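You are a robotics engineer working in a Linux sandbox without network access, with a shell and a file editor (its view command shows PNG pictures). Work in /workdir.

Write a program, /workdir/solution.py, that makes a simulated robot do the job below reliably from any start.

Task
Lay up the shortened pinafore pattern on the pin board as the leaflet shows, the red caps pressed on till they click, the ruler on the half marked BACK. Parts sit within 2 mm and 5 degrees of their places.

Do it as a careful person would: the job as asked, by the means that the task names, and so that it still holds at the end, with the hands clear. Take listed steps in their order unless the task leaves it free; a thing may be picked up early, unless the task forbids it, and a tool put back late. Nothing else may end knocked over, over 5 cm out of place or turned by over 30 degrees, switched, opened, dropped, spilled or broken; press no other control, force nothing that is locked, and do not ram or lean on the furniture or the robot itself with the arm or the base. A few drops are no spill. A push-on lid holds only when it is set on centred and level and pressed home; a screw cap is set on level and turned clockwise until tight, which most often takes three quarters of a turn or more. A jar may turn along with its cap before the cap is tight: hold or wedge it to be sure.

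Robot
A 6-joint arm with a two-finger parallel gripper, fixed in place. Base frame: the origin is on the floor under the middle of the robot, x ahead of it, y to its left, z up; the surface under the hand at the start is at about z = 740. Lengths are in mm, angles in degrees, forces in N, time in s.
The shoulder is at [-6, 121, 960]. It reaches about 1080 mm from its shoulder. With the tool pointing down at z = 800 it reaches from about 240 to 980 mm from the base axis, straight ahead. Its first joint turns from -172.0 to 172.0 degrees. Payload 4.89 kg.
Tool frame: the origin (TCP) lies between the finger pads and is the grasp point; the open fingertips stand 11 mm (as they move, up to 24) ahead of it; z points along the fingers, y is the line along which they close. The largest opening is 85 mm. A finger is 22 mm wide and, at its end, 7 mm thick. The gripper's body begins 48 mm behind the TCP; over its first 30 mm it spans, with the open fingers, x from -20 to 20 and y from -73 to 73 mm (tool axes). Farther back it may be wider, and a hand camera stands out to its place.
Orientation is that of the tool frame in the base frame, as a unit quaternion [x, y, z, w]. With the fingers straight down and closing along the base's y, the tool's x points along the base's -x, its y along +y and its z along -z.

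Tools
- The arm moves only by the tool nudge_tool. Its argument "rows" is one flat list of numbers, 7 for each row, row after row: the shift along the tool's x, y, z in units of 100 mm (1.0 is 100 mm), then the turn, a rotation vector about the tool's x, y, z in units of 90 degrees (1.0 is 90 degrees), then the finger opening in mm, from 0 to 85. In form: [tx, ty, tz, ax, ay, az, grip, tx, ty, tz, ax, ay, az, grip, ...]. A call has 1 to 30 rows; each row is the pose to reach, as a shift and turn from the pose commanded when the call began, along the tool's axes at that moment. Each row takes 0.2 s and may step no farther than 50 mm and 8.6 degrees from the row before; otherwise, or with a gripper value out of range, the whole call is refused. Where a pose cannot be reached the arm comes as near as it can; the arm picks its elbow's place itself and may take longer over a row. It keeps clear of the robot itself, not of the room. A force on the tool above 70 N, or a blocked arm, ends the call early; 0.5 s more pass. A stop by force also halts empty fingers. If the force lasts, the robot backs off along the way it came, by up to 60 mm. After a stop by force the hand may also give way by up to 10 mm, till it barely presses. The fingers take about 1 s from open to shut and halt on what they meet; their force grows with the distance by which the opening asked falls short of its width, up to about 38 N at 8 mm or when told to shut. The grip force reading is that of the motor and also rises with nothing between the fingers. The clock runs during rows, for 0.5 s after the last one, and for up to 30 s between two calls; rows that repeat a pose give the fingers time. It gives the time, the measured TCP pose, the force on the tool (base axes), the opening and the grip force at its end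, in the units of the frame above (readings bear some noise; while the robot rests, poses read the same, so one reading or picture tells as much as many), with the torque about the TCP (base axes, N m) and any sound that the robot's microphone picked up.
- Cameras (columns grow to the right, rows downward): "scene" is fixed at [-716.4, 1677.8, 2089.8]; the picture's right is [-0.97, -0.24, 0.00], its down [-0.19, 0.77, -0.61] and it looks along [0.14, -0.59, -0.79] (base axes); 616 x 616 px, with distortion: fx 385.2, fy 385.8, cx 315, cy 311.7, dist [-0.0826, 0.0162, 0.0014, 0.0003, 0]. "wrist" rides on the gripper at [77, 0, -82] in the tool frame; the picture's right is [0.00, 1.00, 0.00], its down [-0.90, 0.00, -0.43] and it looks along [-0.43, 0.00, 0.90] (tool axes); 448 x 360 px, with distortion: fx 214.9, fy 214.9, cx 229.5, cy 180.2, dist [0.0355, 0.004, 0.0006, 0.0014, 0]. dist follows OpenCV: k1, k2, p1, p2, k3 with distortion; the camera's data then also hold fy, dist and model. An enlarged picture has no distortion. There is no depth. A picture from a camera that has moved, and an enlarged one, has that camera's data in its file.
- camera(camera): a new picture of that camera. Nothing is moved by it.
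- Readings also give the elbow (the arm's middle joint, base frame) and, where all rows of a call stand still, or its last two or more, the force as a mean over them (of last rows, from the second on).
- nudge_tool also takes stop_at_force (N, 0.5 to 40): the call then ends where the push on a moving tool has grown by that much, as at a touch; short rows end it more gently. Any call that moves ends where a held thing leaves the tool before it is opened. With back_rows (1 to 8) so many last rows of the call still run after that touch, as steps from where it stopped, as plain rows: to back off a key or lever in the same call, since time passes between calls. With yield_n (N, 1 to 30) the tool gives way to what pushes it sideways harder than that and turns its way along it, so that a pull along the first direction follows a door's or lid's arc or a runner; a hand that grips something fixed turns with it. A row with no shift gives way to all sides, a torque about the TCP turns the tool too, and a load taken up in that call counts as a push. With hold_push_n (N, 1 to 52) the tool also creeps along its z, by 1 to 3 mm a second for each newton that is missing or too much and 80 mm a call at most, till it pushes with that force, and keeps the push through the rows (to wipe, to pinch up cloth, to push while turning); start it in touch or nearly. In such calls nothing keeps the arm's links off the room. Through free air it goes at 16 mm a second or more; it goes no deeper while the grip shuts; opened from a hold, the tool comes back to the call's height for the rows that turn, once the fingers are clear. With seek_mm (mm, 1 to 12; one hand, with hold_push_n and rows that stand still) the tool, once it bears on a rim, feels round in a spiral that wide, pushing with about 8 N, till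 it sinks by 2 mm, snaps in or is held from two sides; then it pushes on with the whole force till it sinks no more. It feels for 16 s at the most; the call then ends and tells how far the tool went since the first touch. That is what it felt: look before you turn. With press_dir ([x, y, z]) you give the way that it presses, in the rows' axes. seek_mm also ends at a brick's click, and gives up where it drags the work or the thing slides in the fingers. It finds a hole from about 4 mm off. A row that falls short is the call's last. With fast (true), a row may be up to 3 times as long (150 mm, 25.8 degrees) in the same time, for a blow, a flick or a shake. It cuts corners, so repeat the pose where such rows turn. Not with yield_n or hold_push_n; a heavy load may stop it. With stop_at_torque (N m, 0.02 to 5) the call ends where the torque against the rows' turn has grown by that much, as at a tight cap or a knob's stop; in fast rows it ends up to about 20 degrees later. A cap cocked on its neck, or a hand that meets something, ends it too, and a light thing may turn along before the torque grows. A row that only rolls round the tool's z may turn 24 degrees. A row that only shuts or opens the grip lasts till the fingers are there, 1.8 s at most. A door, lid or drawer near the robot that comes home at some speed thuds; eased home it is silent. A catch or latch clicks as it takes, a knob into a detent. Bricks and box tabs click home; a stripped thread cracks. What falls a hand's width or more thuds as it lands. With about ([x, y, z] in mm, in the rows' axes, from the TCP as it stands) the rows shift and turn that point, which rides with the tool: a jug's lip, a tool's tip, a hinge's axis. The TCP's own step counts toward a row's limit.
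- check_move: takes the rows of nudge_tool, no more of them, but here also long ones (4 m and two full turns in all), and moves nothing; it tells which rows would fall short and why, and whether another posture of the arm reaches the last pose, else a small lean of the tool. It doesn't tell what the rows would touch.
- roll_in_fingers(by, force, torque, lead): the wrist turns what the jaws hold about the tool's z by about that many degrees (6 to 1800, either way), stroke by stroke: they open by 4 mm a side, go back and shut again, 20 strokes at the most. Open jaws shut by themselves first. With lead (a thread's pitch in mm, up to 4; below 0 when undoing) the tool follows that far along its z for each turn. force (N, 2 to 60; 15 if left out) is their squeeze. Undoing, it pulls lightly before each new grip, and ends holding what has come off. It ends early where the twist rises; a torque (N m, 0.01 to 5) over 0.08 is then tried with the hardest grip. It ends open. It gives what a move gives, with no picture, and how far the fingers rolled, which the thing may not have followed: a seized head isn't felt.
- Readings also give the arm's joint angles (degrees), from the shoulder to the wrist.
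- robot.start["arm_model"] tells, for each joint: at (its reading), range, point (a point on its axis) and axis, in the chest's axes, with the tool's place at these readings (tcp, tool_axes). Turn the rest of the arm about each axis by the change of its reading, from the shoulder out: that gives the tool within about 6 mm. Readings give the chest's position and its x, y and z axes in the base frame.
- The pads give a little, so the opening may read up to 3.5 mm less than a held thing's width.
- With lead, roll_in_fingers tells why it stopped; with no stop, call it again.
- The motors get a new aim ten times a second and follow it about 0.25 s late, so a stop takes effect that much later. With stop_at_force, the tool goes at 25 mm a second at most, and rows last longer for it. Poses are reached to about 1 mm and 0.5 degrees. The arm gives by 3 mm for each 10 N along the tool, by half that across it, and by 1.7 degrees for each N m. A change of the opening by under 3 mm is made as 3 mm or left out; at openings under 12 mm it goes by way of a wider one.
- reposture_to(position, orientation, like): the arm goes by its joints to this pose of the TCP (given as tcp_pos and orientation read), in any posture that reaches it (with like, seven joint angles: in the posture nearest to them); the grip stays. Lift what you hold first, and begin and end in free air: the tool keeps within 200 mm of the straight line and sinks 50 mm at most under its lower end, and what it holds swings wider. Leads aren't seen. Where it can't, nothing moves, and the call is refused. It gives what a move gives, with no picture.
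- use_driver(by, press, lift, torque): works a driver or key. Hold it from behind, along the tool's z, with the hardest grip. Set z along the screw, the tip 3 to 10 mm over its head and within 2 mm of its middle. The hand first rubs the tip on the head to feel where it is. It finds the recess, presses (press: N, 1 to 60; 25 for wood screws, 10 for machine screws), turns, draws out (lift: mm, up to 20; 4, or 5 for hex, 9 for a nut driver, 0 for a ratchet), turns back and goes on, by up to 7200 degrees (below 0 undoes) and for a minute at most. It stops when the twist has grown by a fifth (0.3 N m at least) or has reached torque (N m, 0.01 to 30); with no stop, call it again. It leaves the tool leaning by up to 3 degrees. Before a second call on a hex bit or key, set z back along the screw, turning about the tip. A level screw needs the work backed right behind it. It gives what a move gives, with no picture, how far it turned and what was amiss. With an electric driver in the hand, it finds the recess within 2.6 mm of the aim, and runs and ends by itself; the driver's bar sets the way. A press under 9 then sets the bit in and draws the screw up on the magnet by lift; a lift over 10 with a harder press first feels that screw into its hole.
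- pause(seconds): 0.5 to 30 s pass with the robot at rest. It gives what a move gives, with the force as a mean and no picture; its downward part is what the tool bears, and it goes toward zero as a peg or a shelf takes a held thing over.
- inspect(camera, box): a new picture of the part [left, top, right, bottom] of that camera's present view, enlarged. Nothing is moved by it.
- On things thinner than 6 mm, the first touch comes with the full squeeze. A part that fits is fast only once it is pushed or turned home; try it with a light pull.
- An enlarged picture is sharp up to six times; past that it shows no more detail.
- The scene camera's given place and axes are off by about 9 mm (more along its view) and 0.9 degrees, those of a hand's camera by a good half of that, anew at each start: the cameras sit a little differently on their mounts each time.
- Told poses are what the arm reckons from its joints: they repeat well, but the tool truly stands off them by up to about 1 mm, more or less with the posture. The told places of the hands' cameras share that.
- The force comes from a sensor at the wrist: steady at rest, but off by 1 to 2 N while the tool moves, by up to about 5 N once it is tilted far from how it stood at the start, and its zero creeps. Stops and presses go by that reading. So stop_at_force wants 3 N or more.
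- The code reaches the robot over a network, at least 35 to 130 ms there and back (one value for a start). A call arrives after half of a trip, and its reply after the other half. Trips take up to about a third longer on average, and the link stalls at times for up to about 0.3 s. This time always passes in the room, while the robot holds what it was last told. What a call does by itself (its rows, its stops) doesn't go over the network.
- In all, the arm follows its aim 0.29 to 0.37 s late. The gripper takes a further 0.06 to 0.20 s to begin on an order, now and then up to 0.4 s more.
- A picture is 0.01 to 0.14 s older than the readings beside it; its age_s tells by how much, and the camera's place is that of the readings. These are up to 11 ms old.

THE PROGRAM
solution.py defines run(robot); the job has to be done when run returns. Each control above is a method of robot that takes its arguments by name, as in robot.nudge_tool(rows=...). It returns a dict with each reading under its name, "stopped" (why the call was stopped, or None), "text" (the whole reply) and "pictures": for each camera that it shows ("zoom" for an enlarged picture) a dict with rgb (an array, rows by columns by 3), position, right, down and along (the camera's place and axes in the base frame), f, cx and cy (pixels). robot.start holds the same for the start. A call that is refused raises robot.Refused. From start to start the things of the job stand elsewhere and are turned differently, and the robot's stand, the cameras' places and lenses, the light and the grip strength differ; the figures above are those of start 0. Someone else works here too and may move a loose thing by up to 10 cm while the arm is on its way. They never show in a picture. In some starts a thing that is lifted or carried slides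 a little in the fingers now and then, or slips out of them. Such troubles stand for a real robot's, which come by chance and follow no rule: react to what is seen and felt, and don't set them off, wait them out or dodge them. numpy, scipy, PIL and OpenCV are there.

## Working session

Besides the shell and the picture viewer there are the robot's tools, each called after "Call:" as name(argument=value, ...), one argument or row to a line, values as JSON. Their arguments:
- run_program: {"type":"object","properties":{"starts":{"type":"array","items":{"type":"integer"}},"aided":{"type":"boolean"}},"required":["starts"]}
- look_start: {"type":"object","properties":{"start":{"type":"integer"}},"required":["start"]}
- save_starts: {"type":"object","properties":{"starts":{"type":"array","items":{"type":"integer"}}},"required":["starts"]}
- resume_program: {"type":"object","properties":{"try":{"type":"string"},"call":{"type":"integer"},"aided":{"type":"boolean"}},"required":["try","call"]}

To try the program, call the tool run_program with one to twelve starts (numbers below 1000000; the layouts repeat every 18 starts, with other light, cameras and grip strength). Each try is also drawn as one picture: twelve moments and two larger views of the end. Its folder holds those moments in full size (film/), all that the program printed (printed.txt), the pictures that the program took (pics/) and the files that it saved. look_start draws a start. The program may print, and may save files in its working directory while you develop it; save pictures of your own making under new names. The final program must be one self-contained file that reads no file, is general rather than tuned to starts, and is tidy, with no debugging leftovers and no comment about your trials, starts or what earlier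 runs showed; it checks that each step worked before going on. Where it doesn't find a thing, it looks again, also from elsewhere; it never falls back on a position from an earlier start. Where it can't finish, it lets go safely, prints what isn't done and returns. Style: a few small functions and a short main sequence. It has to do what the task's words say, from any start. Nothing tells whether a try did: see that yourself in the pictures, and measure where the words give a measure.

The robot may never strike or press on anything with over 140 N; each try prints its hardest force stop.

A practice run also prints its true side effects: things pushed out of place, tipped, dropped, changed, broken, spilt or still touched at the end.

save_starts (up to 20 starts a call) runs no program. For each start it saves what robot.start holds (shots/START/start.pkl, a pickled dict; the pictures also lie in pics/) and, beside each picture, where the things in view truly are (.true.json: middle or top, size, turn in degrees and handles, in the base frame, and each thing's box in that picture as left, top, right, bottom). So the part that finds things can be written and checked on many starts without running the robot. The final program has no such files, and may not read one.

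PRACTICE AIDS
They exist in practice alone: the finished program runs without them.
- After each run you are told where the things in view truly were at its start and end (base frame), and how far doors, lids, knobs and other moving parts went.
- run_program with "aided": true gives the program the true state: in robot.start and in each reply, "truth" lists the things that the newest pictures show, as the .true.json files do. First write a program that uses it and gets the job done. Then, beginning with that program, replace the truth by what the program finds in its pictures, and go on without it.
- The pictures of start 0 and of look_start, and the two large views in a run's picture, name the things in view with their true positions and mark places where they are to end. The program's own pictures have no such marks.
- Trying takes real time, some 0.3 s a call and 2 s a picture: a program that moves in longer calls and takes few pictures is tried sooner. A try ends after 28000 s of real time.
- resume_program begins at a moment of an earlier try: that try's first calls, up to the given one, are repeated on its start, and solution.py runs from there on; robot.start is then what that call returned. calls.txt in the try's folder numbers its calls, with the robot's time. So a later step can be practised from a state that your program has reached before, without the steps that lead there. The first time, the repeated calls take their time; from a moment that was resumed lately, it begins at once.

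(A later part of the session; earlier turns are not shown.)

```bash
cd /workdir && sed -n 830,1215p solution.py
```

```text
    def at_rest(self, views, cap, at):
        """The cap's pose, set square on what is under it if it nearly stands or lies there."""
        middle, tilt = carry(at, (0, 0, CAP_HEIGHT / 2)), 90 * round(tilt_of(at) / 90)
        points = self.obstacles(middle)
        under = (np.linalg.norm((points - middle)[:, :2], axis=1) < 3) & (points[:, 2] < middle[2] - 4)
        height = points[under, 2].max(initial=self.table)
        rest = pose((*middle[:2], height), (0, 0, bearing(at[:3, 2]))) @ resting_cap(tilt)
        if abs(tilt - tilt_of(at)) < 12 and abs(rest[2, 3] - at[2, 3]) < 4:
            return fit(views, cap, rest, 1.5, (5, 5, 0.01, 0.01, 0.01, 10))
        return at

    def right_way_up(self, views, cap, at):
        """The cap's pose with its z from the bore to the top and its y level; looks at an end of a lying cap."""
        at = self.at_rest(views, cap, at if at[2, 2] > 0 else at @ ON_ITS_HEAD)
        if tilt_of(at) > 50:
            for end in sorted((at, at @ ON_ITS_HEAD), key=lambda end: end[:3, 2] @ (end[:3, 3] - SHOULDER)):
                view = self.view_of(end[:3, 3], 28, 190, yaw=bearing(-end[:3, 2]), slant=45, leeway=18)
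                if view is not None:
                    views, at = [view], end
                    break
        if np.mean([bore_shade(view, at @ ON_ITS_HEAD) for view in views]) < 0.78:
            at = at @ ON_ITS_HEAD
        return at @ spin(z=bearing(-at[2, :2]))

    def examine(self, part, near):
        """The exact pose of a loose part that was seen near that pose, or None."""
        views = self.close_views(near[:3, 3] + [0, 0, 5], part.radius + 26)
        share, at = measure(views, part, near)
        is_laid = any(other.kind == part.kind and np.hypot(*(at - its)[:2, 3]) < 9 for other, its in self.on_board())
        if share < 0.6 or is_laid:
            return None
        return self.right_way_up(views, part, at) if part.kind == 'cap' else at

    def find(self, part):
        """The pose of a loose part of this make; looks over the table again if it is not where it was seen."""
        for slant in (None, 11, 24):
            if slant:
                self.survey(slant)
            for near in [at for other, at in self.loose if other.model == part.model]:
                self.forget(near)
                at = self.examine(part, near)
                if at is not None:
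                    self.loose.append((part, at))
                    return at
        raise Trouble(f'the {part.name} was not found')

    def track_board(self, views, things):
        """Fits the board anew, as the arm sees it from where it is now."""
        at = fit(views, BOARD, self.board, 3, (3, 3, 0.7, 0.02, 0.02, 0.7), things)
        if support(views, BOARD, at, things) < 0.45:
            raise Trouble('the pin board is no longer where it was')
        self.board = levelled(at)

    def follow_board(self):
        """Finds the board again, which may have been moved."""
        middle = self.board[:3, 3]
        views = self.close_views(middle, 300, 400)
        chart = Chart(views, middle, (340, 340), level(middle[2] + BOARD_EDGE), 2.0)
        guesses = [pose((*at[:2, 3], middle[2]), (0, 0, bearing(at[:3, 0]) + half))
                   for _, at in chart.matches(BOARD, chart.near(middle, 130), 2) for half in (0, 180)]
        guesses = [at for at in [self.board] + guesses if at[:3, 0] @ self.board[:3, 0] > 0]
        self.board = levelled(best_fit(views, BOARD, guesses, self.on_board(), (20, 20, 0.02, 0.01, 0.01, 5))[1])

    def shows_in_place(self, part):
        """Whether the part is seen to lie flat on its pins, and not on a neighbour's edge."""
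        views = self.close_views(self.place_of(part)[:3, 3], max(part.radius + 26, 60))
        others = self.on_board()
        self.track_board(views, others + [(part, self.place_of(part))])
        place = self.place_of(part)
        guesses = [place] + (tilted(raised(place, PLATE / 2), 0, (2.5,)) if part.kind == 'template' else [])
        share, at = best_fit(views, part, guesses, others, (5, 5, 2, 2, 2, 5), 2, enough=0.9)
        limits = 1.8, 1.8, 1.8 if part.kind in ('template', 'bar') else 3
        errors = carry(inv(place) @ at, part.holes) - part.holes
        return share > 0.6 and np.all(abs(errors) < limits) and tilt_of(at) < 5

    def note_laid(self, part):
        self.laid.append(part)
        self.loose = [item for item in self.loose if np.linalg.norm((item[1] - self.place_of(part))[:3, 3]) > 10]


# ---------------------------------------------------------------- choosing a grasp

LEANS, LEAST_BITE = (0, 10, -10, 20, -20, 25, -25, 30, -30, 35, -35, 40, -40, 45, 50), 4.4

Grasp = collections.namedtuple('Grasp', 'tool width opening cost')
Move = collections.namedtuple('Move', 'grasp start goal')


def pinches(width, touch, yaws, lows, shifts=(0,), resting=np.eye(4)):
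    """Grasps of a thing in that resting pose whose pads reach well over the line between the `touch` points.

    `lows` are heights of the fingertips' lowest corners over the ground, `shifts` move the fingers along it.
    """
    touch, reach = carry(resting, np.linspace(*touch, 9)), fingertip(width)
    for yaw, lean, low, shift in itertools.product(yaws, LEANS, lows, shifts):
        tips = low + FINGER_HALF * abs(np.sin(np.radians(lean)))
        aside = (tips - touch[:, 2].mean()) * np.tan(np.radians(lean)) + shift
        tool = spin(z=yaw) @ pose((aside, 0, tips)) @ spin(y=lean) @ DOWNWARD @ pose((0, 0, -reach))
        x, _, z = carry(inv(tool), touch).T
        bite = np.minimum(FINGER_HALF - abs(x), reach - z).max()
        for play in (6, 3) if bite > LEAST_BITE else ():
            cost = abs(lean) / 8 + max(0, 10 - bite) / 2 + abs(shift) / 3 + (6 - play) / 2 + (low - lows[0]) / 4
            yield Grasp(inv(resting) @ tool, width, width + 2 * play, cost)


def grasps(part):
    """All ways to take the part: a bar or cap by its sides, any other by its knob."""
    if part.kind == 'bar':
        return [*pinches(18, ((0, -8, BAR_THICK), (0, 8, BAR_THICK)), (90,), (1.6, 3.2), (0, 8, -8)),
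                *pinches(56, ((-8, 0, BAR_THICK), (8, 0, BAR_THICK)), (0,), (1.6, 3.2), (0, 5, -5))]
    if part.kind == 'cap':
        axis, shifts = ((0, 0, 1), (0, 0, CAP_HEIGHT - 1.5)), (0, 3, -3, 6, -6)
        return [*pinches(2 * CAP_RADIUS, axis, (0,), (2.5, 6, 10.5), shifts),
                *pinches(2 * CAP_RADIUS, axis, (0,), (1.6, 3.2, 10.5), shifts, resting_cap(180)),
                *pinches(2 * CAP_RADIUS, axis, (0, 180), (1.6, 3.2), shifts, resting_cap(90)),
                *pinches(CAP_HEIGHT, axis, (90, 270), (1.6, 3.2), shifts, resting_cap(90))]
    yaws = bearing(part.holes[1] - part.holes[0]) + np.arange(0, 360, 15)
    return list(pinches(15, [(0, 0, KNOB_TOP - 3)] * 2, yaws, (6, 10)))


def clearance(tool, grasp, points):
    """How near the points come to the fingers, the gripper's body or the camera; below 0 where they are in the way."""
    x, y, z = carry(inv(tool), points).T
    back = fingertip(grasp.width) - z
    outside = abs(y) - np.minimum(grasp.opening / 2 + 7 + 0.7 * np.maximum(back - 12, 0), 75)
    fingers = np.maximum.reduce([-3 * back, abs(x) - FINGER_HALF - 0.4 * np.clip(back - 30, 0, 25), outside])
    body = np.maximum(z + 72, np.hypot(x, y) - 52)
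    camera = np.maximum.reduce([z + 70, abs(x - 55) - 52, abs(y) - 28])
    return np.minimum.reduce([fingers, body, camera]).min()


def easiest(bench, grasp, poses, points):
    """The (cost, pose) pair of the part's pose at which this grasp is easiest; the pose is None if it suits none."""
    best = (np.inf, None)
    for at in poses:
        tool = at @ grasp.tool
        cost = ((180 - tilt_of(tool)) / 22) ** 2
        if tilt_of(tool) > 120 and cost < best[0] and in_reach(tool) and bench.has_room(tool):
            stance = posture(tool)
            cost += (stance.roll / 140) ** 4 + max(0, stance.stretch - 803) / 4
            room = clearance(tool, grasp, points) if cost < best[0] else 0
            if room > 0.8:
                best = min(best, (cost + max(0, 4.5 - room), at), key=lambda pair: pair[0])
    return best


def beside(part, at, points):
    """The points without those of the pins in the part's holes."""
    local = carry(inv(at), points)
    from_holes = np.linalg.norm(local[:, None, :2] - part.holes[:, :2], axis=2).min(axis=1)
    return points[(local[:, 2] < 2) | (from_holes > 4.5)]


def plan(bench, part, at, goals, most_lean=180):
    """The best move that takes the part from its pose to one of the goals, or None; setbacks vary the choice."""
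    near_start, near_goal = (beside(part, end, bench.obstacles(end[:3, 3], at)) for end in (at, goals[0]))
    least, move, dice = np.inf, None, np.random.default_rng(bench.setbacks)
    for grasp in sorted(grasps(part), key=lambda grasp: grasp.cost):
        hidden = max(0, -carry(inv(grasp.tool), part.holes)[:, 0].min()) / 60
        cost = grasp.cost + hidden + dice.uniform(0, 2 * min(bench.setbacks, 4))
        if cost < least and 180 - tilt_of(grasp.tool) <= most_lean:
            taking, start = easiest(bench, grasp, part.alike(at), near_start)
            leaving, goal = easiest(bench, grasp, goals if start is not None else [], near_goal)
            if cost + taking + leaving < least:
                least, move = cost + taking + leaving, Move(grasp, start, goal)
    return move


def plan_regrasp(bench, part, at):
    """A move that sets the part down where it is easier to take.

    A cap is stood upright, or else laid on its side. So that it can be turned
    in a firm grasp, it is let go a little aslant and tips the rest of the way.
    """
    spot, choices = bench.free_spot(part, at[:3, 3]), [[np.eye(4)]]
    if part.kind == 'cap':
        tilts = ((0,), (16, 0, 90), (106, 90))[round(tilt_of(at) / 90)]
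        choices = [[resting_cap(tilt) @ spin(z=half) for half in (0, 180)] for tilt in tilts]
    for ends in choices:
        move = plan(bench, part, at, [spot @ spin(z=yaw) @ end for yaw in range(0, 360, 15) for end in ends])
        if move is not None:
            return move
    raise Trouble(f'there is no way to take the {part.name}')


# ---------------------------------------------------------------- the steps

HOVER, OVER_THE_PINS, ATTEMPTS = 45.0, 25.0, 10


def let_go(bench, opening):
    """Opens the fingers and draws them back; notes where the part was left."""
    arm = bench.arm
    if arm.held:
        bench.loose.insert(0, (arm.held[0], arm.at @ arm.held[1]))
    arm.set_grip(min(opening, WIDE_OPEN))
    arm.held = None
    arm.go(line(arm.aim, arm.aim @ pose((0, 0, -25)), 8))


def lift(bench, height):
    """Lifts the held part, but lets go of it if it sticks."""
    arm, part = bench.arm, bench.arm.held[0]
    if arm.feel(raised(arm.aim, height), 6, 4) > 5:
        let_go(bench, arm.grip + 16)
        raise Trouble(f'the {part.name} did not come along')


def pick(bench, part, at, move):
    """Takes the part, after a last look that it is still there, and lifts it."""
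    arm, grasp = bench.arm, move.grasp
    tool = move.start @ grasp.tool
    arm.travel(tool @ pose((0, 0, -36)), bench.floor(), grasp.opening)
    arm.settle(tool @ pose((0, 0, -36)))
    if support([arm.look(carry(at, part.surface()))], part, at, within=1.6) < 0.5:
        raise Trouble(f'the {part.name} is no longer where it was')
    if arm.feel(tool, 5) > 3:
        raise Trouble(f'the fingers met something on their way to the {part.name}')
    arm.set_grip(grasp.width - 8)
    if not grasp.width - 4.5 < arm.opening < grasp.width + 2.5:
        let_go(bench, grasp.opening)
        raise Trouble(f'the fingers did not get hold of the {part.name}')
    arm.held = part, inv(arm.at) @ move.start
    bench.forget(at)
    lift(bench, 24)


def set_down(bench, goal, opening):
    """Lowers the held part onto a free place till it touches, and lets go."""
    arm = bench.arm
    over = arm.above(goal @ inv(arm.held[1]), bench.ground(goal[None, :2, 3])[0] + 18)
    arm.travel(over, bench.floor())
    arm.feel(raised(over, -22), 4, 1.0)
    let_go(bench, opening)


def fetch(bench, part):
    """Takes the part so that it can go on its pins, setting it down in between as often as that takes."""
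    for _ in range(5):
        at = bench.find(part)
        move = plan(bench, part, at, part.alike(bench.place_of(part)), 12 if part.kind == 'cap' else 22)
        if move is not None:
            pick(bench, part, at, move)
            return move
        move = plan_regrasp(bench, part, at)
        pick(bench, part, at, move)
        set_down(bench, move.goal, move.grasp.opening)
    raise Trouble(f'no grasp of the {part.name} fits its place')


def fit_held(view, part, before):
    """The (support, pose) pair of the held part, which may have swung or slid in the fingers.

    One picture hardly tells how far off a small part is. So it is taken not to have slid while
    that fits, and a cap that shows well aside of its pose to have slid straight up or down.
    """
    guesses = tilted(before, KNOB_TOP - 3, (3, 6, 10) if part.knob else ())
    guesses += [pose(view.tool[:3, :3] @ slide) @ before for slide in ((0, 0, 4), (4, 0, 0), (-4, 0, 0), (0, 0, 8))]
    slack = {'cap': (10, 10, 0.4, 0.1, 0.1, 10), 'bar': (10, 10, 0.4, 2, 2, 10)}.get(part.kind, (10,) * 6)
    share, at = best_fit([view], part, guesses, slack=slack, reach=2.5, enough=0.94 if part.knob else 0.72)
    sight = (at - view.camera)[:3, 3]
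    back = sight * ((before - at)[:2, 3] @ sight[:2]) / (sight[:2] @ sight[:2])
    return share, pose(back) @ at if part.kind == 'cap' and np.hypot(*back[:2]) > 1.2 else at


def measure_held(bench):
    """Measures the held part in the fingers, and the pins under it."""
    arm = bench.arm
    part, held = arm.held
    share, at = fit_held(arm.look(carry(arm.at @ held, part.surface())), part, arm.at @ held)
    if share < 0.55:
        raise Trouble(f'the {part.name} does not show in the fingers')
    arm.held = part, inv(arm.at) @ at
    bench.track_board([arm.look(bench.place_of(part)[:3, 3] + ring(130, 8))], bench.on_board() + [(part, at)])


def align(bench, turn):
    """Brings the held part straight over its pins; gives the TCP's pose at which it will be in its place."""
    arm, part = bench.arm, bench.arm.held[0]
    for look in range(4):
        if look:
            measure_held(bench)
        seated = bench.place_of(part) @ turn @ inv(arm.held[1])
        hover = raised(seated, HOVER - part.seat[2, 3])
        way = carry(hover @ arm.held[1], part.holes) - carry(arm.at @ arm.held[1], part.holes)
        if not look:
            arm.travel(hover, bench.floor())
        arm.settle(hover)
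        if look and np.all(abs(way) < (1.3, 1.3, 3)):
            break
    return seated


def off_the_seams(bench, part):
    """The shift by which a piece takes up its play on the pins, so that it does not land on a neighbour's edge."""
    seat = part.seat[:3, 3]
    away = unit(seat - SEAMS_MEET * (np.sign(seat[0]), 1, 1)) * (part.kind in ('template', 'strip'))
    return pose(bench.board[:3, :3] @ away * 0.8)


def put_on_pins(bench, move):
    """Lowers the held part onto its pins; where it meets them instead, lifts it and aims again."""
    arm, part = bench.arm, bench.arm.held[0]
    turn = inv(bench.place_of(part)) @ move.goal
    for _ in range(3):
        seated = align(bench, turn)
        arm.feel(raised(seated, OVER_THE_PINS - part.seat[2, 3]), 5)
        arm.feel(off_the_seams(bench, part) @ raised(seated, -1.5), 5, 0.9)
        if (arm.at - seated)[2, 3] < (2.8 if part.knob else 5):
            return let_go(bench, move.grasp.opening)
        lift(bench, HOVER - part.seat[2, 3] - (arm.at - seated)[2, 3])
    raise Trouble(f'the {part.name} does not go down on its pins')


def press_home(bench, cap):
    """Presses on the cap with the shut fingertips, harder and harder till it clicks."""
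    arm = bench.arm
    top = bench.place_of(cap)[:3, 3] + [0, 0, CAP_HEIGHT + fingertip(0)]
    tool = pose(top, (0, 0, bearing(top - SHOULDER))) @ DOWNWARD
    arm.travel(raised(tool, 10), bench.floor(), 0)
    arm.settle(raised(tool, 10))
    for depth in (2, 5, 8, 11, 14):
        if not arm.clicked:
            arm.feel(raised(tool, -depth), 30, 0.8)
    arm.go(line(arm.aim, raised(tool, 10), 5))
    if not arm.clicked:
        raise Trouble(f'the {cap.name} did not click')


def free_hand(bench):
    """Sets what is still in the fingers on a free place, or notes where it fell."""
    arm = bench.arm
    if arm.held:
        arm.set_grip(arm.grip)
        part, at = arm.held[0], arm.at @ arm.held[1]
        if arm.opening > arm.grip + 3:
            spot = bench.free_spot(part, at[:3, 3])
            swing = spin(z=bearing(spot[:3, 3] - SHOULDER) - bearing(at[:3, 3] - SHOULDER))
            set_down(bench, spot @ swing @ pose(-at[:3, 3]) @ at, arm.opening + 10)
        else:
            bench.loose.insert(0, (part, pose((*at[:2, 3], bench.ground(at[None, :2, 3])[0]))))
            arm.held = None
    arm.rise(bench.floor())


def lay_up(bench, part):
    """Puts the part in its place till it is seen there, beginning anew after each mishap."""
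    bench.arm.clicked, upset = False, False
    for attempt in range(ATTEMPTS):
        bench.setbacks = attempt
        try:
            if upset:
                free_hand(bench)
                bench.follow_board()
            upset = False
            if attempt and bench.shows_in_place(part):
                if part.kind == 'cap':
                    press_home(bench, part)
                return bench.note_laid(part)
            put_on_pins(bench, fetch(bench, part))
        except Trouble as trouble:
            print(f'Trying again: {trouble}.')
            upset = True
    raise Trouble(f'the {part.name} could not be laid up')


def withdraw(bench):
    """Leaves the hand empty and clear of the work."""
    try:
        free_hand(bench)
        bench.arm.rise(bench.floor() + 60)
    except Trouble as trouble:
        print(f'The hand is not clear: {trouble}.')


def run(robot):
    bench = Bench(Arm(robot))
    try:
        bench.find_board()
        bench.survey()
        for part in bench.parts:
            lay_up(bench, part)
        print('The pattern is laid up.')
    except Trouble as trouble:
        print(f'Stopped: {trouble}. Not done:', ', '.join(part.name for part in bench.parts if part not in bench.laid))
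    withdraw(bench)
```

```bash
cd /workdir && cp solution.py sol_027.py && md5sum solution.py
```

```text
c4e5ba78e00357e5096ffe7ea6b2d7f7  solution.py
```

Call:
run_program(
  starts=[199,201,202,203,205,206,207,209,211,212,214,215],
)

```text
start 199: the program ran to its end; ended at 902 s after 616 calls; force stops 0; side effects: none; picture: runs/027_start199/film.png
truly, at the start (base frame, mm): pin board middle [695.0, 310.0, 767.0], turned -90.0 degrees; back bodice template middle [761.0, 78.0, 760.0], turned -94.0 degrees; back skirt template middle [462.0, -124.0, 751.0], turned 135.0 degrees; back side strip middle [753.0, 4.0, 760.0], turned -112.0 degrees; joining bar middle [527.0, 70.0, 753.0], turned 160.0 degrees; front bodice template middle [761.0, 542.0, 760.0], turned -86.0 degrees; front skirt template middle [541.0, 552.0, 760.0], turned -2.0 degrees; front side strip middle [765.0, 686.0, 760.0], turned 22.0 degrees; joining bar middle [610.0, 722.0, 750.0], turned -134.0 degrees; seam ruler middle [755.0, -58.0, 760.0], turned -90.0 degrees; press cap middle [620.0, -99.0, 748.0], turned -173.0 degrees; press cap middle [512.0, 11.0, 749.0], turned 113.0 degrees; pattern work board middle [685.0, 310.0, 744.0], turned -90.0 degrees
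truly, at the end (base frame, mm): pin board middle [695.0, 310.0, 767.0], turned -90.0 degrees; back bodice template middle [744.0, 269.0, 774.0], turned -90.0 degrees; back skirt template middle [634.0, 250.0, 774.0], turned -90.0 degrees; back side strip middle [683.0, 208.0, 774.0], turned -90.0 degrees; joining bar middle [677.0, 329.0, 770.0], turned -90.0 degrees; front bodice template middle [744.0, 350.0, 774.0], turned -90.0 degrees; front skirt template middle [634.0, 371.0, 774.0], turned -90.0 degrees; front side strip middle [682.0, 411.0, 774.0], turned -90.0 degrees; joining bar middle [676.0, 290.0, 770.0], turned 90.0 degrees; seam ruler middle [675.0, 231.0, 777.0], turned -68.0 degrees; press cap middle [695.0, 290.0, 783.0], turned -74.0 degrees; press cap middle [695.0, 330.0, 783.0], turned 126.0 degrees; press cap middle [659.0, 330.0, 783.0], turned -10.0 degrees; press cap middle [659.0, 290.0, 784.0], turned -80.0 degrees; pattern work board middle [685.0, 310.0, 744.0], turned -90.0 degrees; pattern leaflet middle [965.0, 310.0, 873.0], turned -90.0 degrees
The pattern is laid up.

start 201: the program ran to its end; ended at 851 s after 613 calls; force stops 0; side effects: none; picture: runs/027_start201/film.png
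truly, at the start (base frame, mm): pin board middle [695.0, 210.0, 767.0], turned -90.0 degrees; back bodice template middle [761.0, -22.0, 760.0], turned -94.0 degrees; back skirt template middle [579.0, -25.0, 760.0], turned 96.0 degrees; back side strip middle [753.0, -95.0, 760.0], turned -112.0 degrees; front bodice template middle [761.0, 443.0, 760.0], turned -86.0 degrees; front skirt template middle [500.0, 466.0, 757.0], turned -88.0 degrees; front side strip middle [821.0, 592.0, 760.0], turned 171.0 degrees; joining bar middle [523.0, 567.0, 753.0], turned -72.0 degrees; seam ruler middle [755.0, -158.0, 760.0], turned -90.0 degrees; press cap middle [384.0, 0.0, 749.0], turned 174.0 degrees; press cap middle [589.0, 470.0, 758.0], turned 34.0 degrees; press cap middle [625.0, 395.0, 758.0], turned 124.0 degrees; pattern work board middle [685.0, 210.0, 744.0], turned -90.0 degrees
truly, at the end (base frame, mm): pin board middle [695.0, 210.0, 767.0], turned -90.0 degrees; back bodice template middle [743.0, 169.0, 774.0], turned -90.0 degrees; back skirt template middle [634.0, 150.0, 774.0], turned -90.0 degrees; back side strip middle [683.0, 108.0, 774.0], turned -90.0 degrees; joining bar middle [678.0, 230.0, 770.0], turned -90.0 degrees; front bodice template middle [744.0, 251.0, 774.0], turned -91.0 degrees; front skirt template middle [635.0, 271.0, 774.0], turned -90.0 degrees; front side strip middle [683.0, 312.0, 774.0], turned -90.0 degrees; joining bar middle [678.0, 190.0, 770.0], turned -90.0 degrees; seam ruler middle [675.0, 131.0, 777.0], turned -68.0 degrees; press cap middle [659.0, 230.0, 783.0], turned -7.0 degrees; press cap middle [695.0, 230.0, 783.0], turned -140.0 degrees; press cap middle [695.0, 190.0, 783.0], turned 3.0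 degrees; press cap middle [659.0, 190.0, 784.0], turned 52.0 degrees; pattern work board middle [685.0, 210.0, 744.0], turned -90.0 degrees; pattern leaflet middle [967.0, 170.0, 873.0], turned -90.0 degrees
The pattern is laid up.

start 202: the program ran to its end; ended at 984 s after 667 calls; force stops 0; side effects: none; picture: runs/027_start202/film.png
truly, at the start (base frame, mm): pin board middle [645.0, 410.0, 767.0], turned -90.0 degrees; back bodice template middle [711.0, 178.0, 760.0], turned -94.0 degrees; back skirt template middle [568.0, -83.0, 751.0], turned 18.0 degrees; back side strip middle [703.0, 104.0, 760.0], turned -112.0 degrees; joining bar middle [534.0, 50.0, 753.0], turned 31.0 degrees; front bodice template middle [711.0, 642.0, 760.0], turned -86.0 degrees; front skirt template middle [553.0, 657.0, 760.0], turned -93.0 degrees; front side strip middle [723.0, 804.0, 760.0], turned -108.0 degrees; joining bar middle [368.0, 664.0, 744.0], turned -17.0 degrees; seam ruler middle [705.0, 42.0, 760.0], turned -90.0 degrees; press cap middle [455.0, 135.0, 748.0], turned -85.0 degrees
truly, at the end (base frame, mm): pin board middle [645.0, 410.0, 767.0], turned -90.0 degrees; back bodice template middle [694.0, 370.0, 774.0], turned -90.0 degrees; back skirt template middle [584.0, 349.0, 774.0], turned -90.0 degrees; back side strip middle [633.0, 308.0, 774.0], turned -90.0 degrees; joining bar middle [627.0, 430.0, 770.0], turned 89.0 degrees; front bodice template middle [694.0, 450.0, 774.0], turned -90.0 degrees; front skirt template middle [584.0, 471.0, 774.0], turned -90.0 degrees; front side strip middle [633.0, 512.0, 774.0], turned -90.0 degrees; joining bar middle [627.0, 390.0, 770.0], turned 89.0 degrees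; seam ruler middle [625.0, 330.0, 777.0], turned -68.0 degrees; press cap middle [609.0, 430.0, 784.0], turned -116.0 degrees; press cap middle [645.0, 390.0, 783.0], turned -1.0 degrees; press cap middle [645.0, 430.0, 783.0], turned -173.0 degrees; press cap middle [609.0, 390.0, 783.0], turned -118.0 degrees; pattern work board middle [635.0, 410.0, 744.0], turned -90.0 degrees; pattern leaflet middle [915.0, 410.0, 873.0], turned -90.0 degrees
Trying again: the fingers did not get hold of the back bodice.
The pattern is laid up.

start 203: the program ran to its end; ended at 1137 s after 762 calls; force stops 0; side effects: none; picture: runs/027_start203/film.png
truly, at the start (base frame, mm): pin board middle [745.0, 310.0, 767.0], turned -90.0 degrees; back bodice template middle [811.0, 78.0, 760.0], turned -94.0 degrees; back skirt template middle [481.0, 85.0, 751.0], turned -87.0 degrees; back side strip middle [803.0, 5.0, 760.0], turned -112.0 degrees; joining bar middle [660.0, 48.0, 753.0], turned -172.0 degrees; front bodice template middle [811.0, 543.0, 760.0], turned -86.0 degrees; front skirt template middle [652.0, 557.0, 760.0], turned -93.0 degrees; front side strip middle [850.0, 690.0, 760.0], turned 127.0 degrees; joining bar middle [570.0, 721.0, 749.0], turned -97.0 degrees; seam ruler middle [805.0, -58.0, 760.0], turned -90.0 degrees; press cap middle [674.0, -108.0, 748.0], turned -14.0 degrees; press cap middle [628.0, -104.0, 748.0], turned 179.0 degrees; pattern work board middle [735.0, 310.0, 744.0], turned -90.0 degrees
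truly, at the end (base frame, mm): pin board middle [745.0, 310.0, 767.0], turned -90.0 degrees; back bodice template middle [793.0, 269.0, 774.0], turned -90.0 degrees; back skirt template middle [684.0, 250.0, 774.0], turned -90.0 degrees; back side strip middle [733.0, 208.0, 774.0], turned -90.0 degrees; joining bar middle [727.0, 330.0, 770.0], turned -90.0 degrees; front bodice template middle [794.0, 351.0, 774.0], turned -90.0 degrees; front skirt template middle [684.0, 371.0, 774.0], turned -90.0 degrees; front side strip middle [733.0, 412.0, 774.0], turned -90.0 degrees; joining bar middle [727.0, 290.0, 770.0], turned -90.0 degrees; seam ruler middle [726.0, 231.0, 777.0], turned -68.0 degrees; press cap middle [745.0, 290.0, 783.0], turned -39.0 degrees; press cap middle [709.0, 330.0, 784.0], turned -143.0 degrees; press cap middle [745.0, 330.0, 784.0], turned -5.0 degrees; press cap middle [709.0, 290.0, 783.0], turned -95.0 degrees; pattern work board middle [735.0, 310.0, 744.0], turned -90.0 degrees; pattern leaflet middle [1008.0, 317.0, 873.0], turned -90.0 degrees
Trying again: the back skirt cap is no longer where it was.
The pattern is laid up.

start 205: the program ran to its end; ended at 1123 s after 784 calls; force stops 0; side effects: none; picture: runs/027_start205/film.png
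truly, at the start (base frame, mm): pin board middle [695.0, 310.0, 767.0], turned -90.0 degrees; back bodice template middle [761.0, 78.0, 760.0], turned -94.0 degrees; back skirt template middle [582.0, -184.0, 751.0], turned 171.0 degrees; back side strip middle [753.0, 5.0, 760.0], turned -112.0 degrees; front bodice template middle [761.0, 543.0, 760.0], turned -86.0 degrees; front skirt template middle [504.0, 695.0, 757.0], turned -64.0 degrees; front side strip middle [753.0, 616.0, 760.0], turned -68.0 degrees; joining bar middle [451.0, 535.0, 744.0], turned 21.0 degrees; seam ruler middle [755.0, -58.0, 760.0], turned -90.0 degrees; press cap middle [570.0, 96.0, 758.0], turned 127.0 degrees; press cap middle [514.0, 599.0, 749.0], turned -104.0 degrees; press cap middle [658.0, 720.0, 748.0], turned 0.0 degrees
truly, at the end (base frame, mm): pin board middle [695.0, 310.0, 767.0], turned -90.0 degrees; back bodice template middle [744.0, 270.0, 774.0], turned -90.0 degrees; back skirt template middle [634.0, 250.0, 774.0], turned -90.0 degrees; back side strip middle [683.0, 208.0, 774.0], turned -90.0 degrees; joining bar middle [677.0, 290.0, 770.0], turned 89.0 degrees; front bodice template middle [744.0, 351.0, 774.0], turned -90.0 degrees; front skirt template middle [634.0, 371.0, 774.0], turned -90.0 degrees; front side strip middle [683.0, 412.0, 774.0], turned -90.0 degrees; joining bar middle [677.0, 330.0, 770.0], turned 90.0 degrees; seam ruler middle [675.0, 231.0, 777.0], turned -68.0 degrees; press cap middle [659.0, 330.0, 783.0], turned 135.0 degrees; press cap middle [695.0, 330.0, 784.0], turned 149.0 degrees; press cap middle [659.0, 290.0, 783.0], turned -132.0 degrees; press cap middle [695.0, 290.0, 784.0], turned 111.0 degrees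; pattern work board middle [685.0, 310.0, 744.0], turned -90.0 degrees; pattern leaflet middle [965.0, 310.0, 873.0], turned -90.0 degrees
truly, parts that move: brown carton left bottom flap turns from 90 (shut) to 0 (open) degrees: 0 at the start, 0 to 0 on the way, 0 at the end; brown carton front bottom flap turns from 90 (shut) to 0 (open) degrees: 0 at the start, 0 to 0 on the way, 0 at the end; brown carton back bottom flap turns from 90 (shut) to 0 (open) degrees: 0 at the start, 0 to 0 on the way, 0 at the end
Trying again: the back bodice is no longer where it was.
Trying again: the front bodice cap slipped out of the fingers.
Trying again: the back bodice cap slipped out of the fingers.
The pattern is laid up.

start 206: the program ran to its end; ended at 919 s after 607 calls; force stops 0; side effects: none; picture: runs/027_start206/film.png
truly, at the start (base frame, mm): pin board middle [645.0, 310.0, 767.0], turned -90.0 degrees; back bodice template middle [711.0, 78.0, 760.0], turned -94.0 degrees; back skirt template middle [429.0, 68.0, 756.0], turned -43.0 degrees; back side strip middle [703.0, 4.0, 760.0], turned -112.0 degrees; front bodice template middle [711.0, 542.0, 760.0], turned -86.0 degrees; front skirt template middle [553.0, 557.0, 760.0], turned -93.0 degrees; front side strip middle [696.0, 694.0, 760.0], turned -26.0 degrees; joining bar middle [405.0, 698.0, 744.0], turned -170.0 degrees; press cap middle [485.0, 757.0, 749.0], turned 95.0 degrees; press cap middle [573.0, 656.0, 758.0], turned 56.0 degrees
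truly, at the end (base frame, mm): pin board middle [645.0, 310.0, 767.0], turned -90.0 degrees; back bodice template middle [694.0, 269.0, 774.0], turned -90.0 degrees; back skirt template middle [584.0, 250.0, 774.0], turned -90.0 degrees; back side strip middle [633.0, 208.0, 774.0], turned -90.0 degrees; joining bar middle [628.0, 290.0, 770.0], turned 90.0 degrees; front bodice template middle [694.0, 350.0, 774.0], turned -90.0 degrees; front skirt template middle [584.0, 370.0, 774.0], turned -90.0 degrees; front side strip middle [633.0, 412.0, 774.0], turned -90.0 degrees; joining bar middle [627.0, 329.0, 770.0], turned -90.0 degrees; seam ruler middle [626.0, 231.0, 777.0], turned -68.0 degrees; press cap middle [609.0, 330.0, 783.0], turned -88.0 degrees; press cap middle [645.0, 330.0, 783.0], turned 58.0 degrees; press cap middle [645.0, 290.0, 784.0], turned 54.0 degrees; press cap middle [609.0, 290.0, 784.0], turned 23.0 degrees; pattern work board middle [635.0, 310.0, 744.0], turned -90.0 degrees; pattern leaflet middle [915.0, 310.0, 873.0], turned -90.0 degrees
The pattern is laid up.

start 207: the program ran to its end; ended at 882 s after 623 calls; force stops 0; side effects: none; picture: runs/027_start207/film.png
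truly, at the start (base frame, mm): pin board middle [695.0, 260.0, 767.0], turned -90.0 degrees; back bodice template middle [761.0, 28.0, 760.0], turned -94.0 degrees; back skirt template middle [569.0, -5.0, 760.0], turned -80.0 degrees; back side strip middle [753.0, -46.0, 760.0], turned -112.0 degrees; joining bar middle [453.0, -160.0, 744.0], turned 66.0 degrees; front bodice template middle [761.0, 492.0, 760.0], turned -86.0 degrees; front skirt template middle [603.0, 507.0, 760.0], turned -93.0 degrees; front side strip middle [753.0, 565.0, 760.0], turned -68.0 degrees; joining bar middle [506.0, 516.0, 749.0], turned 96.0 degrees; seam ruler middle [756.0, -148.0, 758.0], turned 83.0 degrees; press cap middle [461.0, 54.0, 749.0], turned 128.0 degrees; press cap middle [580.0, -136.0, 758.0], turned -162.0 degrees
truly, at the end (base frame, mm): pin board middle [695.0, 260.0, 767.0], turned -90.0 degrees; back bodice template middle [744.0, 219.0, 774.0], turned -90.0 degrees; back skirt template middle [634.0, 199.0, 774.0], turned -90.0 degrees; back side strip middle [683.0, 158.0, 774.0], turned -90.0 degrees; joining bar middle [678.0, 279.0, 770.0], turned -90.0 degrees; front bodice template middle [744.0, 300.0, 774.0], turned -90.0 degrees; front skirt template middle [634.0, 320.0, 774.0], turned -90.0 degrees; front side strip middle [683.0, 362.0, 774.0], turned -90.0 degrees; joining bar middle [676.0, 240.0, 770.0], turned 90.0 degrees; seam ruler middle [676.0, 182.0, 777.0], turned 112.0 degrees; press cap middle [659.0, 280.0, 784.0], turned 156.0 degrees; press cap middle [695.0, 240.0, 784.0], turned -120.0 degrees; press cap middle [695.0, 280.0, 784.0], turned 16.0 degrees; press cap middle [659.0, 240.0, 783.0], turned -178.0 degrees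; pattern work board middle [685.0, 260.0, 744.0], turned -90.0 degrees; pattern leaflet middle [960.0, 245.0, 873.0], turned -90.0 degrees
Trying again: the back side strip is no longer where it was.
The pattern is laid up.

start 209: the program ran to its end; ended at 969 s after 672 calls; force stops 0; side effects: none; picture: runs/027_start209/film.png
truly, at the start (base frame, mm): pin board middle [645.0, 410.0, 767.0], turned -90.0 degrees; back bodice template middle [711.0, 178.0, 760.0], turned -94.0 degrees; back skirt template middle [553.0, 163.0, 760.0], turned -87.0 degrees; back side strip middle [703.0, 104.0, 760.0], turned -112.0 degrees; joining bar middle [420.0, 158.0, 744.0], turned 102.0 degrees; front bodice template middle [711.0, 642.0, 760.0], turned -86.0 degrees; front skirt template middle [520.0, 680.0, 760.0], turned -93.0 degrees; front side strip middle [781.0, 781.0, 760.0], turned -149.0 degrees; joining bar middle [406.0, 839.0, 744.0], turned 37.0 degrees; seam ruler middle [705.0, 42.0, 760.0], turned -90.0 degrees; press cap middle [558.0, -84.0, 749.0], turned -147.0 degrees; press cap middle [359.0, 169.0, 749.0], turned 81.0 degrees; press cap middle [392.0, 665.0, 749.0], turned -102.0 degrees
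truly, at the end (base frame, mm): pin board middle [645.0, 410.0, 767.0], turned -90.0 degrees; back bodice template middle [694.0, 369.0, 774.0], turned -90.0 degrees; back skirt template middle [584.0, 349.0, 774.0], turned -90.0 degrees; back side strip middle [633.0, 308.0, 774.0], turned -90.0 degrees; joining bar middle [627.0, 389.0, 770.0], turned -90.0 degrees; front bodice template middle [694.0, 451.0, 774.0], turned -90.0 degrees; front skirt template middle [584.0, 472.0, 774.0], turned -90.0 degrees; front side strip middle [633.0, 512.0, 774.0], turned -90.0 degrees; joining bar middle [627.0, 431.0, 770.0], turned -90.0 degrees; seam ruler middle [625.0, 330.0, 777.0], turned -68.0 degrees; press cap middle [645.0, 390.0, 784.0], turned -86.0 degrees; press cap middle [645.0, 430.0, 783.0], turned 101.0 degrees; press cap middle [609.0, 430.0, 783.0], turned -133.0 degrees; press cap middle [609.0, 390.0, 783.0], turned 49.0 degrees; pattern work board middle [635.0, 410.0, 744.0], turned -90.0 degrees; pattern leaflet middle [909.0, 416.0, 873.0], turned -90.0 degrees
Trying again: the front skirt is no longer where it was.
The pattern is laid up.

start 211: the program ran to its end; ended at 877 s after 601 calls; force stops 0; side effects: none; picture: runs/027_start211/film.png
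truly, at the start (base frame, mm): pin board middle [645.0, 260.0, 767.0], turned -90.0 degrees; back bodice template middle [711.0, 28.0, 760.0], turned -94.0 degrees; back skirt template middle [439.0, 42.0, 756.0], turned 90.0 degrees; back side strip middle [703.0, -46.0, 760.0], turned -112.0 degrees; front bodice template middle [711.0, 492.0, 760.0], turned -86.0 degrees; front skirt template middle [553.0, 507.0, 760.0], turned -93.0 degrees; front side strip middle [726.0, 622.0, 760.0], turned 63.0 degrees; joining bar middle [469.0, 630.0, 751.0], turned 32.0 degrees; seam ruler middle [617.0, -154.0, 751.0], turned 89.0 degrees; press cap middle [318.0, 27.0, 749.0], turned 18.0 degrees; press cap middle [546.0, 19.0, 758.0], turned 82.0 degrees; press cap middle [391.0, 466.0, 749.0], turned 64.0 degrees
truly, at the end (base frame, mm): pin board middle [645.0, 260.0, 767.0], turned -90.0 degrees; back bodice template middle [694.0, 219.0, 774.0], turned -90.0 degrees; back skirt template middle [584.0, 199.0, 774.0], turned -90.0 degrees; back side strip middle [633.0, 158.0, 774.0], turned -90.0 degrees; joining bar middle [627.0, 240.0, 770.0], turned 90.0 degrees; front bodice template middle [693.0, 300.0, 774.0], turned -90.0 degrees; front skirt template middle [584.0, 321.0, 774.0], turned -90.0 degrees; front side strip middle [633.0, 362.0, 774.0], turned -90.0 degrees; joining bar middle [627.0, 280.0, 770.0], turned -90.0 degrees; seam ruler middle [625.0, 181.0, 777.0], turned 112.0 degrees; press cap middle [645.0, 280.0, 783.0], turned 31.0 degrees; press cap middle [645.0, 240.0, 783.0], turned 116.0 degrees; press cap middle [609.0, 280.0, 783.0], turned 32.0 degrees; press cap middle [609.0, 240.0, 783.0], turned -145.0 degrees; pattern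 work board middle [635.0, 260.0, 744.0], turned -90.0 degrees; pattern leaflet middle [910.0, 240.0, 873.0], turned -90.0 degrees
The pattern is laid up.

start 212: the program ran to its end; ended at 1003 s after 718 calls; force stops 0; side effects: none; picture: runs/027_start212/film.png
truly, at the start (base frame, mm): pin board middle [631.0, 312.0, 767.0], turned -92.0 degrees; back bodice template middle [687.0, 77.0, 760.0], turned -96.0 degrees; back skirt template middle [366.0, 76.0, 751.0], turned -89.0 degrees; back side strip middle [677.0, 5.0, 760.0], turned -114.0 degrees; joining bar middle [485.0, -65.0, 753.0], turned -143.0 degrees; front bodice template middle [707.0, 542.0, 760.0], turned -88.0 degrees; front skirt template middle [453.0, 551.0, 757.0], turned -90.0 degrees; front side strip middle [695.0, 702.0, 760.0], turned 18.0 degrees; joining bar middle [346.0, 598.0, 744.0], turned -32.0 degrees; seam ruler middle [676.0, -58.0, 760.0], turned -92.0 degrees; press cap middle [549.0, 728.0, 748.0], turned 171.0 degrees; press cap middle [594.0, 607.0, 758.0], turned 172.0 degrees
truly, at the end (base frame, mm): pin board middle [631.0, 312.0, 767.0], turned -92.0 degrees; back bodice template middle [679.0, 270.0, 774.0], turned -92.0 degrees; back skirt template middle [568.0, 254.0, 774.0], turned -93.0 degrees; back side strip middle [615.0, 211.0, 774.0], turned -92.0 degrees; joining bar middle [614.0, 333.0, 770.0], turned -93.0 degrees; front bodice template middle [681.0, 352.0, 774.0], turned -92.0 degrees; front skirt template middle [573.0, 375.0, 774.0], turned -92.0 degrees; front side strip middle [623.0, 414.0, 774.0], turned -92.0 degrees; joining bar middle [613.0, 293.0, 770.0], turned 87.0 degrees; seam ruler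 middle [609.0, 234.0, 777.0], turned -70.0 degrees; press cap middle [631.0, 292.0, 783.0], turned -128.0 degrees; press cap middle [632.0, 332.0, 783.0], turned -171.0 degrees; press cap middle [596.0, 334.0, 783.0], turned 80.0 degrees; press cap middle [595.0, 294.0, 783.0], turned 143.0 degrees; pattern work board middle [621.0, 313.0, 744.0], turned -92.0 degrees; pattern leaflet middle [915.0, 310.0, 873.0], turned -90.0 degrees
Trying again: the back bodice is no longer where it was.
The pattern is laid up.

start 214: the program ran to its end; ended at 988 s after 668 calls; force stops 0; side effects: none; picture: runs/027_start214/film.png
truly, at the start (base frame, mm): pin board middle [645.0, 410.0, 767.0], turned -90.0 degrees; back bodice template middle [711.0, 178.0, 760.0], turned -94.0 degrees; back skirt template middle [553.0, 163.0, 760.0], turned -87.0 degrees; back side strip middle [703.0, 104.0, 760.0], turned -112.0 degrees; joining bar middle [525.0, -76.0, 744.0], turned -75.0 degrees; front bodice template middle [711.0, 642.0, 760.0], turned -86.0 degrees; front skirt template middle [553.0, 657.0, 760.0], turned -93.0 degrees; front side strip middle [703.0, 715.0, 760.0], turned -68.0 degrees; joining bar middle [325.0, 698.0, 744.0], turned -172.0 degrees; seam ruler middle [705.0, 42.0, 760.0], turned -90.0 degrees; press cap middle [336.0, 201.0, 749.0], turned -21.0 degrees
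truly, at the end (base frame, mm): pin board middle [645.0, 410.0, 767.0], turned -90.0 degrees; back bodice template middle [694.0, 370.0, 774.0], turned -90.0 degrees; back skirt template middle [585.0, 350.0, 774.0], turned -90.0 degrees; back side strip middle [633.0, 308.0, 774.0], turned -90.0 degrees; joining bar middle [627.0, 429.0, 770.0], turned -90.0 degrees; front bodice template middle [694.0, 451.0, 774.0], turned -90.0 degrees; front skirt template middle [584.0, 471.0, 774.0], turned -90.0 degrees; front side strip middle [633.0, 511.0, 774.0], turned -90.0 degrees; joining bar middle [627.0, 390.0, 770.0], turned -91.0 degrees; seam ruler middle [626.0, 331.0, 777.0], turned -68.0 degrees; press cap middle [645.0, 430.0, 783.0], turned -11.0 degrees; press cap middle [609.0, 430.0, 783.0], turned -40.0 degrees; press cap middle [645.0, 390.0, 783.0], turned -159.0 degrees; press cap middle [609.0, 390.0, 784.0], turned 167.0 degrees; pattern work board middle [635.0, 410.0, 744.0], turned -90.0 degrees; pattern leaflet middle [915.0, 410.0, 873.0], turned -90.0 degrees
truly, parts that move: brown carton left bottom flap turns from 90 (shut) to 0 (open) degrees: 0 at the start, 0 to 0 on the way, 0 at the end; brown carton front bottom flap turns from 90 (shut) to 0 (open) degrees: 0 at the start, 0 to 0 on the way, 0 at the end; brown carton back bottom flap turns from 90 (shut) to 0 (open) degrees: 0 at the start, 0 to 0 on the way, 0 at the end
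Trying again: the back skirt slipped out of the fingers.
The pattern is laid up.

start 215: the program ran to its end; ended at 2128 s after 1534 calls; force stops 0; side effects: none; picture: runs/027_start215/film.png
truly, at the start (base frame, mm): pin board middle [645.0, 360.0, 767.0], turned -90.0 degrees; back bodice template middle [711.0, 128.0, 760.0], turned -94.0 degrees; back skirt template middle [393.0, 104.0, 751.0], turned 178.0 degrees; back side strip middle [703.0, 54.0, 760.0], turned -112.0 degrees; joining bar middle [429.0, -42.0, 744.0], turned 11.0 degrees; front bodice template middle [711.0, 592.0, 760.0], turned -86.0 degrees; front skirt template middle [424.0, 576.0, 755.0], turned 70.0 degrees; front side strip middle [736.0, 702.0, 760.0], turned -91.0 degrees; joining bar middle [529.0, 639.0, 753.0], turned 160.0 degrees; seam ruler middle [705.0, -8.0, 760.0], turned -90.0 degrees; press cap middle [512.0, -82.0, 749.0], turned -133.0 degrees; press cap middle [573.0, 149.0, 758.0], turned -131.0 degrees; pattern work board middle [635.0, 360.0, 744.0], turned -90.0 degrees; pattern leaflet middle [914.0, 287.0, 873.0], turned -90.0 degrees
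truly, at the end (base frame, mm): pin board middle [645.0, 360.0, 767.0], turned -90.0 degrees; back bodice template middle [694.0, 320.0, 774.0], turned -90.0 degrees; back skirt template middle [584.0, 300.0, 774.0], turned -90.0 degrees; back side strip middle [633.0, 258.0, 774.0], turned -90.0 degrees; joining bar middle [627.0, 381.0, 770.0], turned 90.0 degrees; front bodice template middle [693.0, 401.0, 774.0], turned -90.0 degrees; front skirt template middle [584.0, 422.0, 774.0], turned -90.0 degrees; front side strip middle [633.0, 462.0, 774.0], turned -90.0 degrees; joining bar middle [654.0, 364.0, 772.0], turned 90.0 degrees; seam ruler middle [705.0, -8.0, 760.0], turned -90.0 degrees; press cap middle [635.0, 699.0, 758.0], turned -13.0 degrees; pattern work board middle [635.0, 360.0, 744.0], turned -90.0 degrees; pattern leaflet middle [914.0, 287.0, 873.0], turned -90.0 degrees; brown carton left bottom flap middle [430.0, 470.0, 508.0], turned to 0.0 degrees (shut 90.0, open 0.0)
truly, parts that move: brown carton left bottom flap turns from 90 (shut) to 0 (open) degrees: 0 at the start, 0 to 0 on the way, 0 at the end; brown carton front bottom flap turns from 90 (shut) to 0 (open) degrees: 0 at the start, 0 to 0 on the way, 0 at the end; brown carton back bottom flap turns from 90 (shut) to 0 (open) degrees: 0 at the start, 0 to 0 on the way, 0 at the end
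Trying again: the front bodice is no longer where it was.
Trying again: the back side strip slipped out of the fingers.
Trying again: the back joining bar slipped out of the fingers.
Trying again: the back joining bar was not found.
Trying again: the back joining bar was not found.
Trying again: the back joining bar was not found.
Trying again: the back joining bar was not found.
Trying again: the back joining bar was not found.
Trying again: the back joining bar was not found.
Trying again: the back joining bar was not found.
Trying again: the back joining bar was not found.
Trying again: the back joining bar was not found.
Stopped: the back joining bar could not be laid up. Not done: back joining bar, front bodice cap, front skirt cap, back bodice cap, back skirt cap, seam ruler
```

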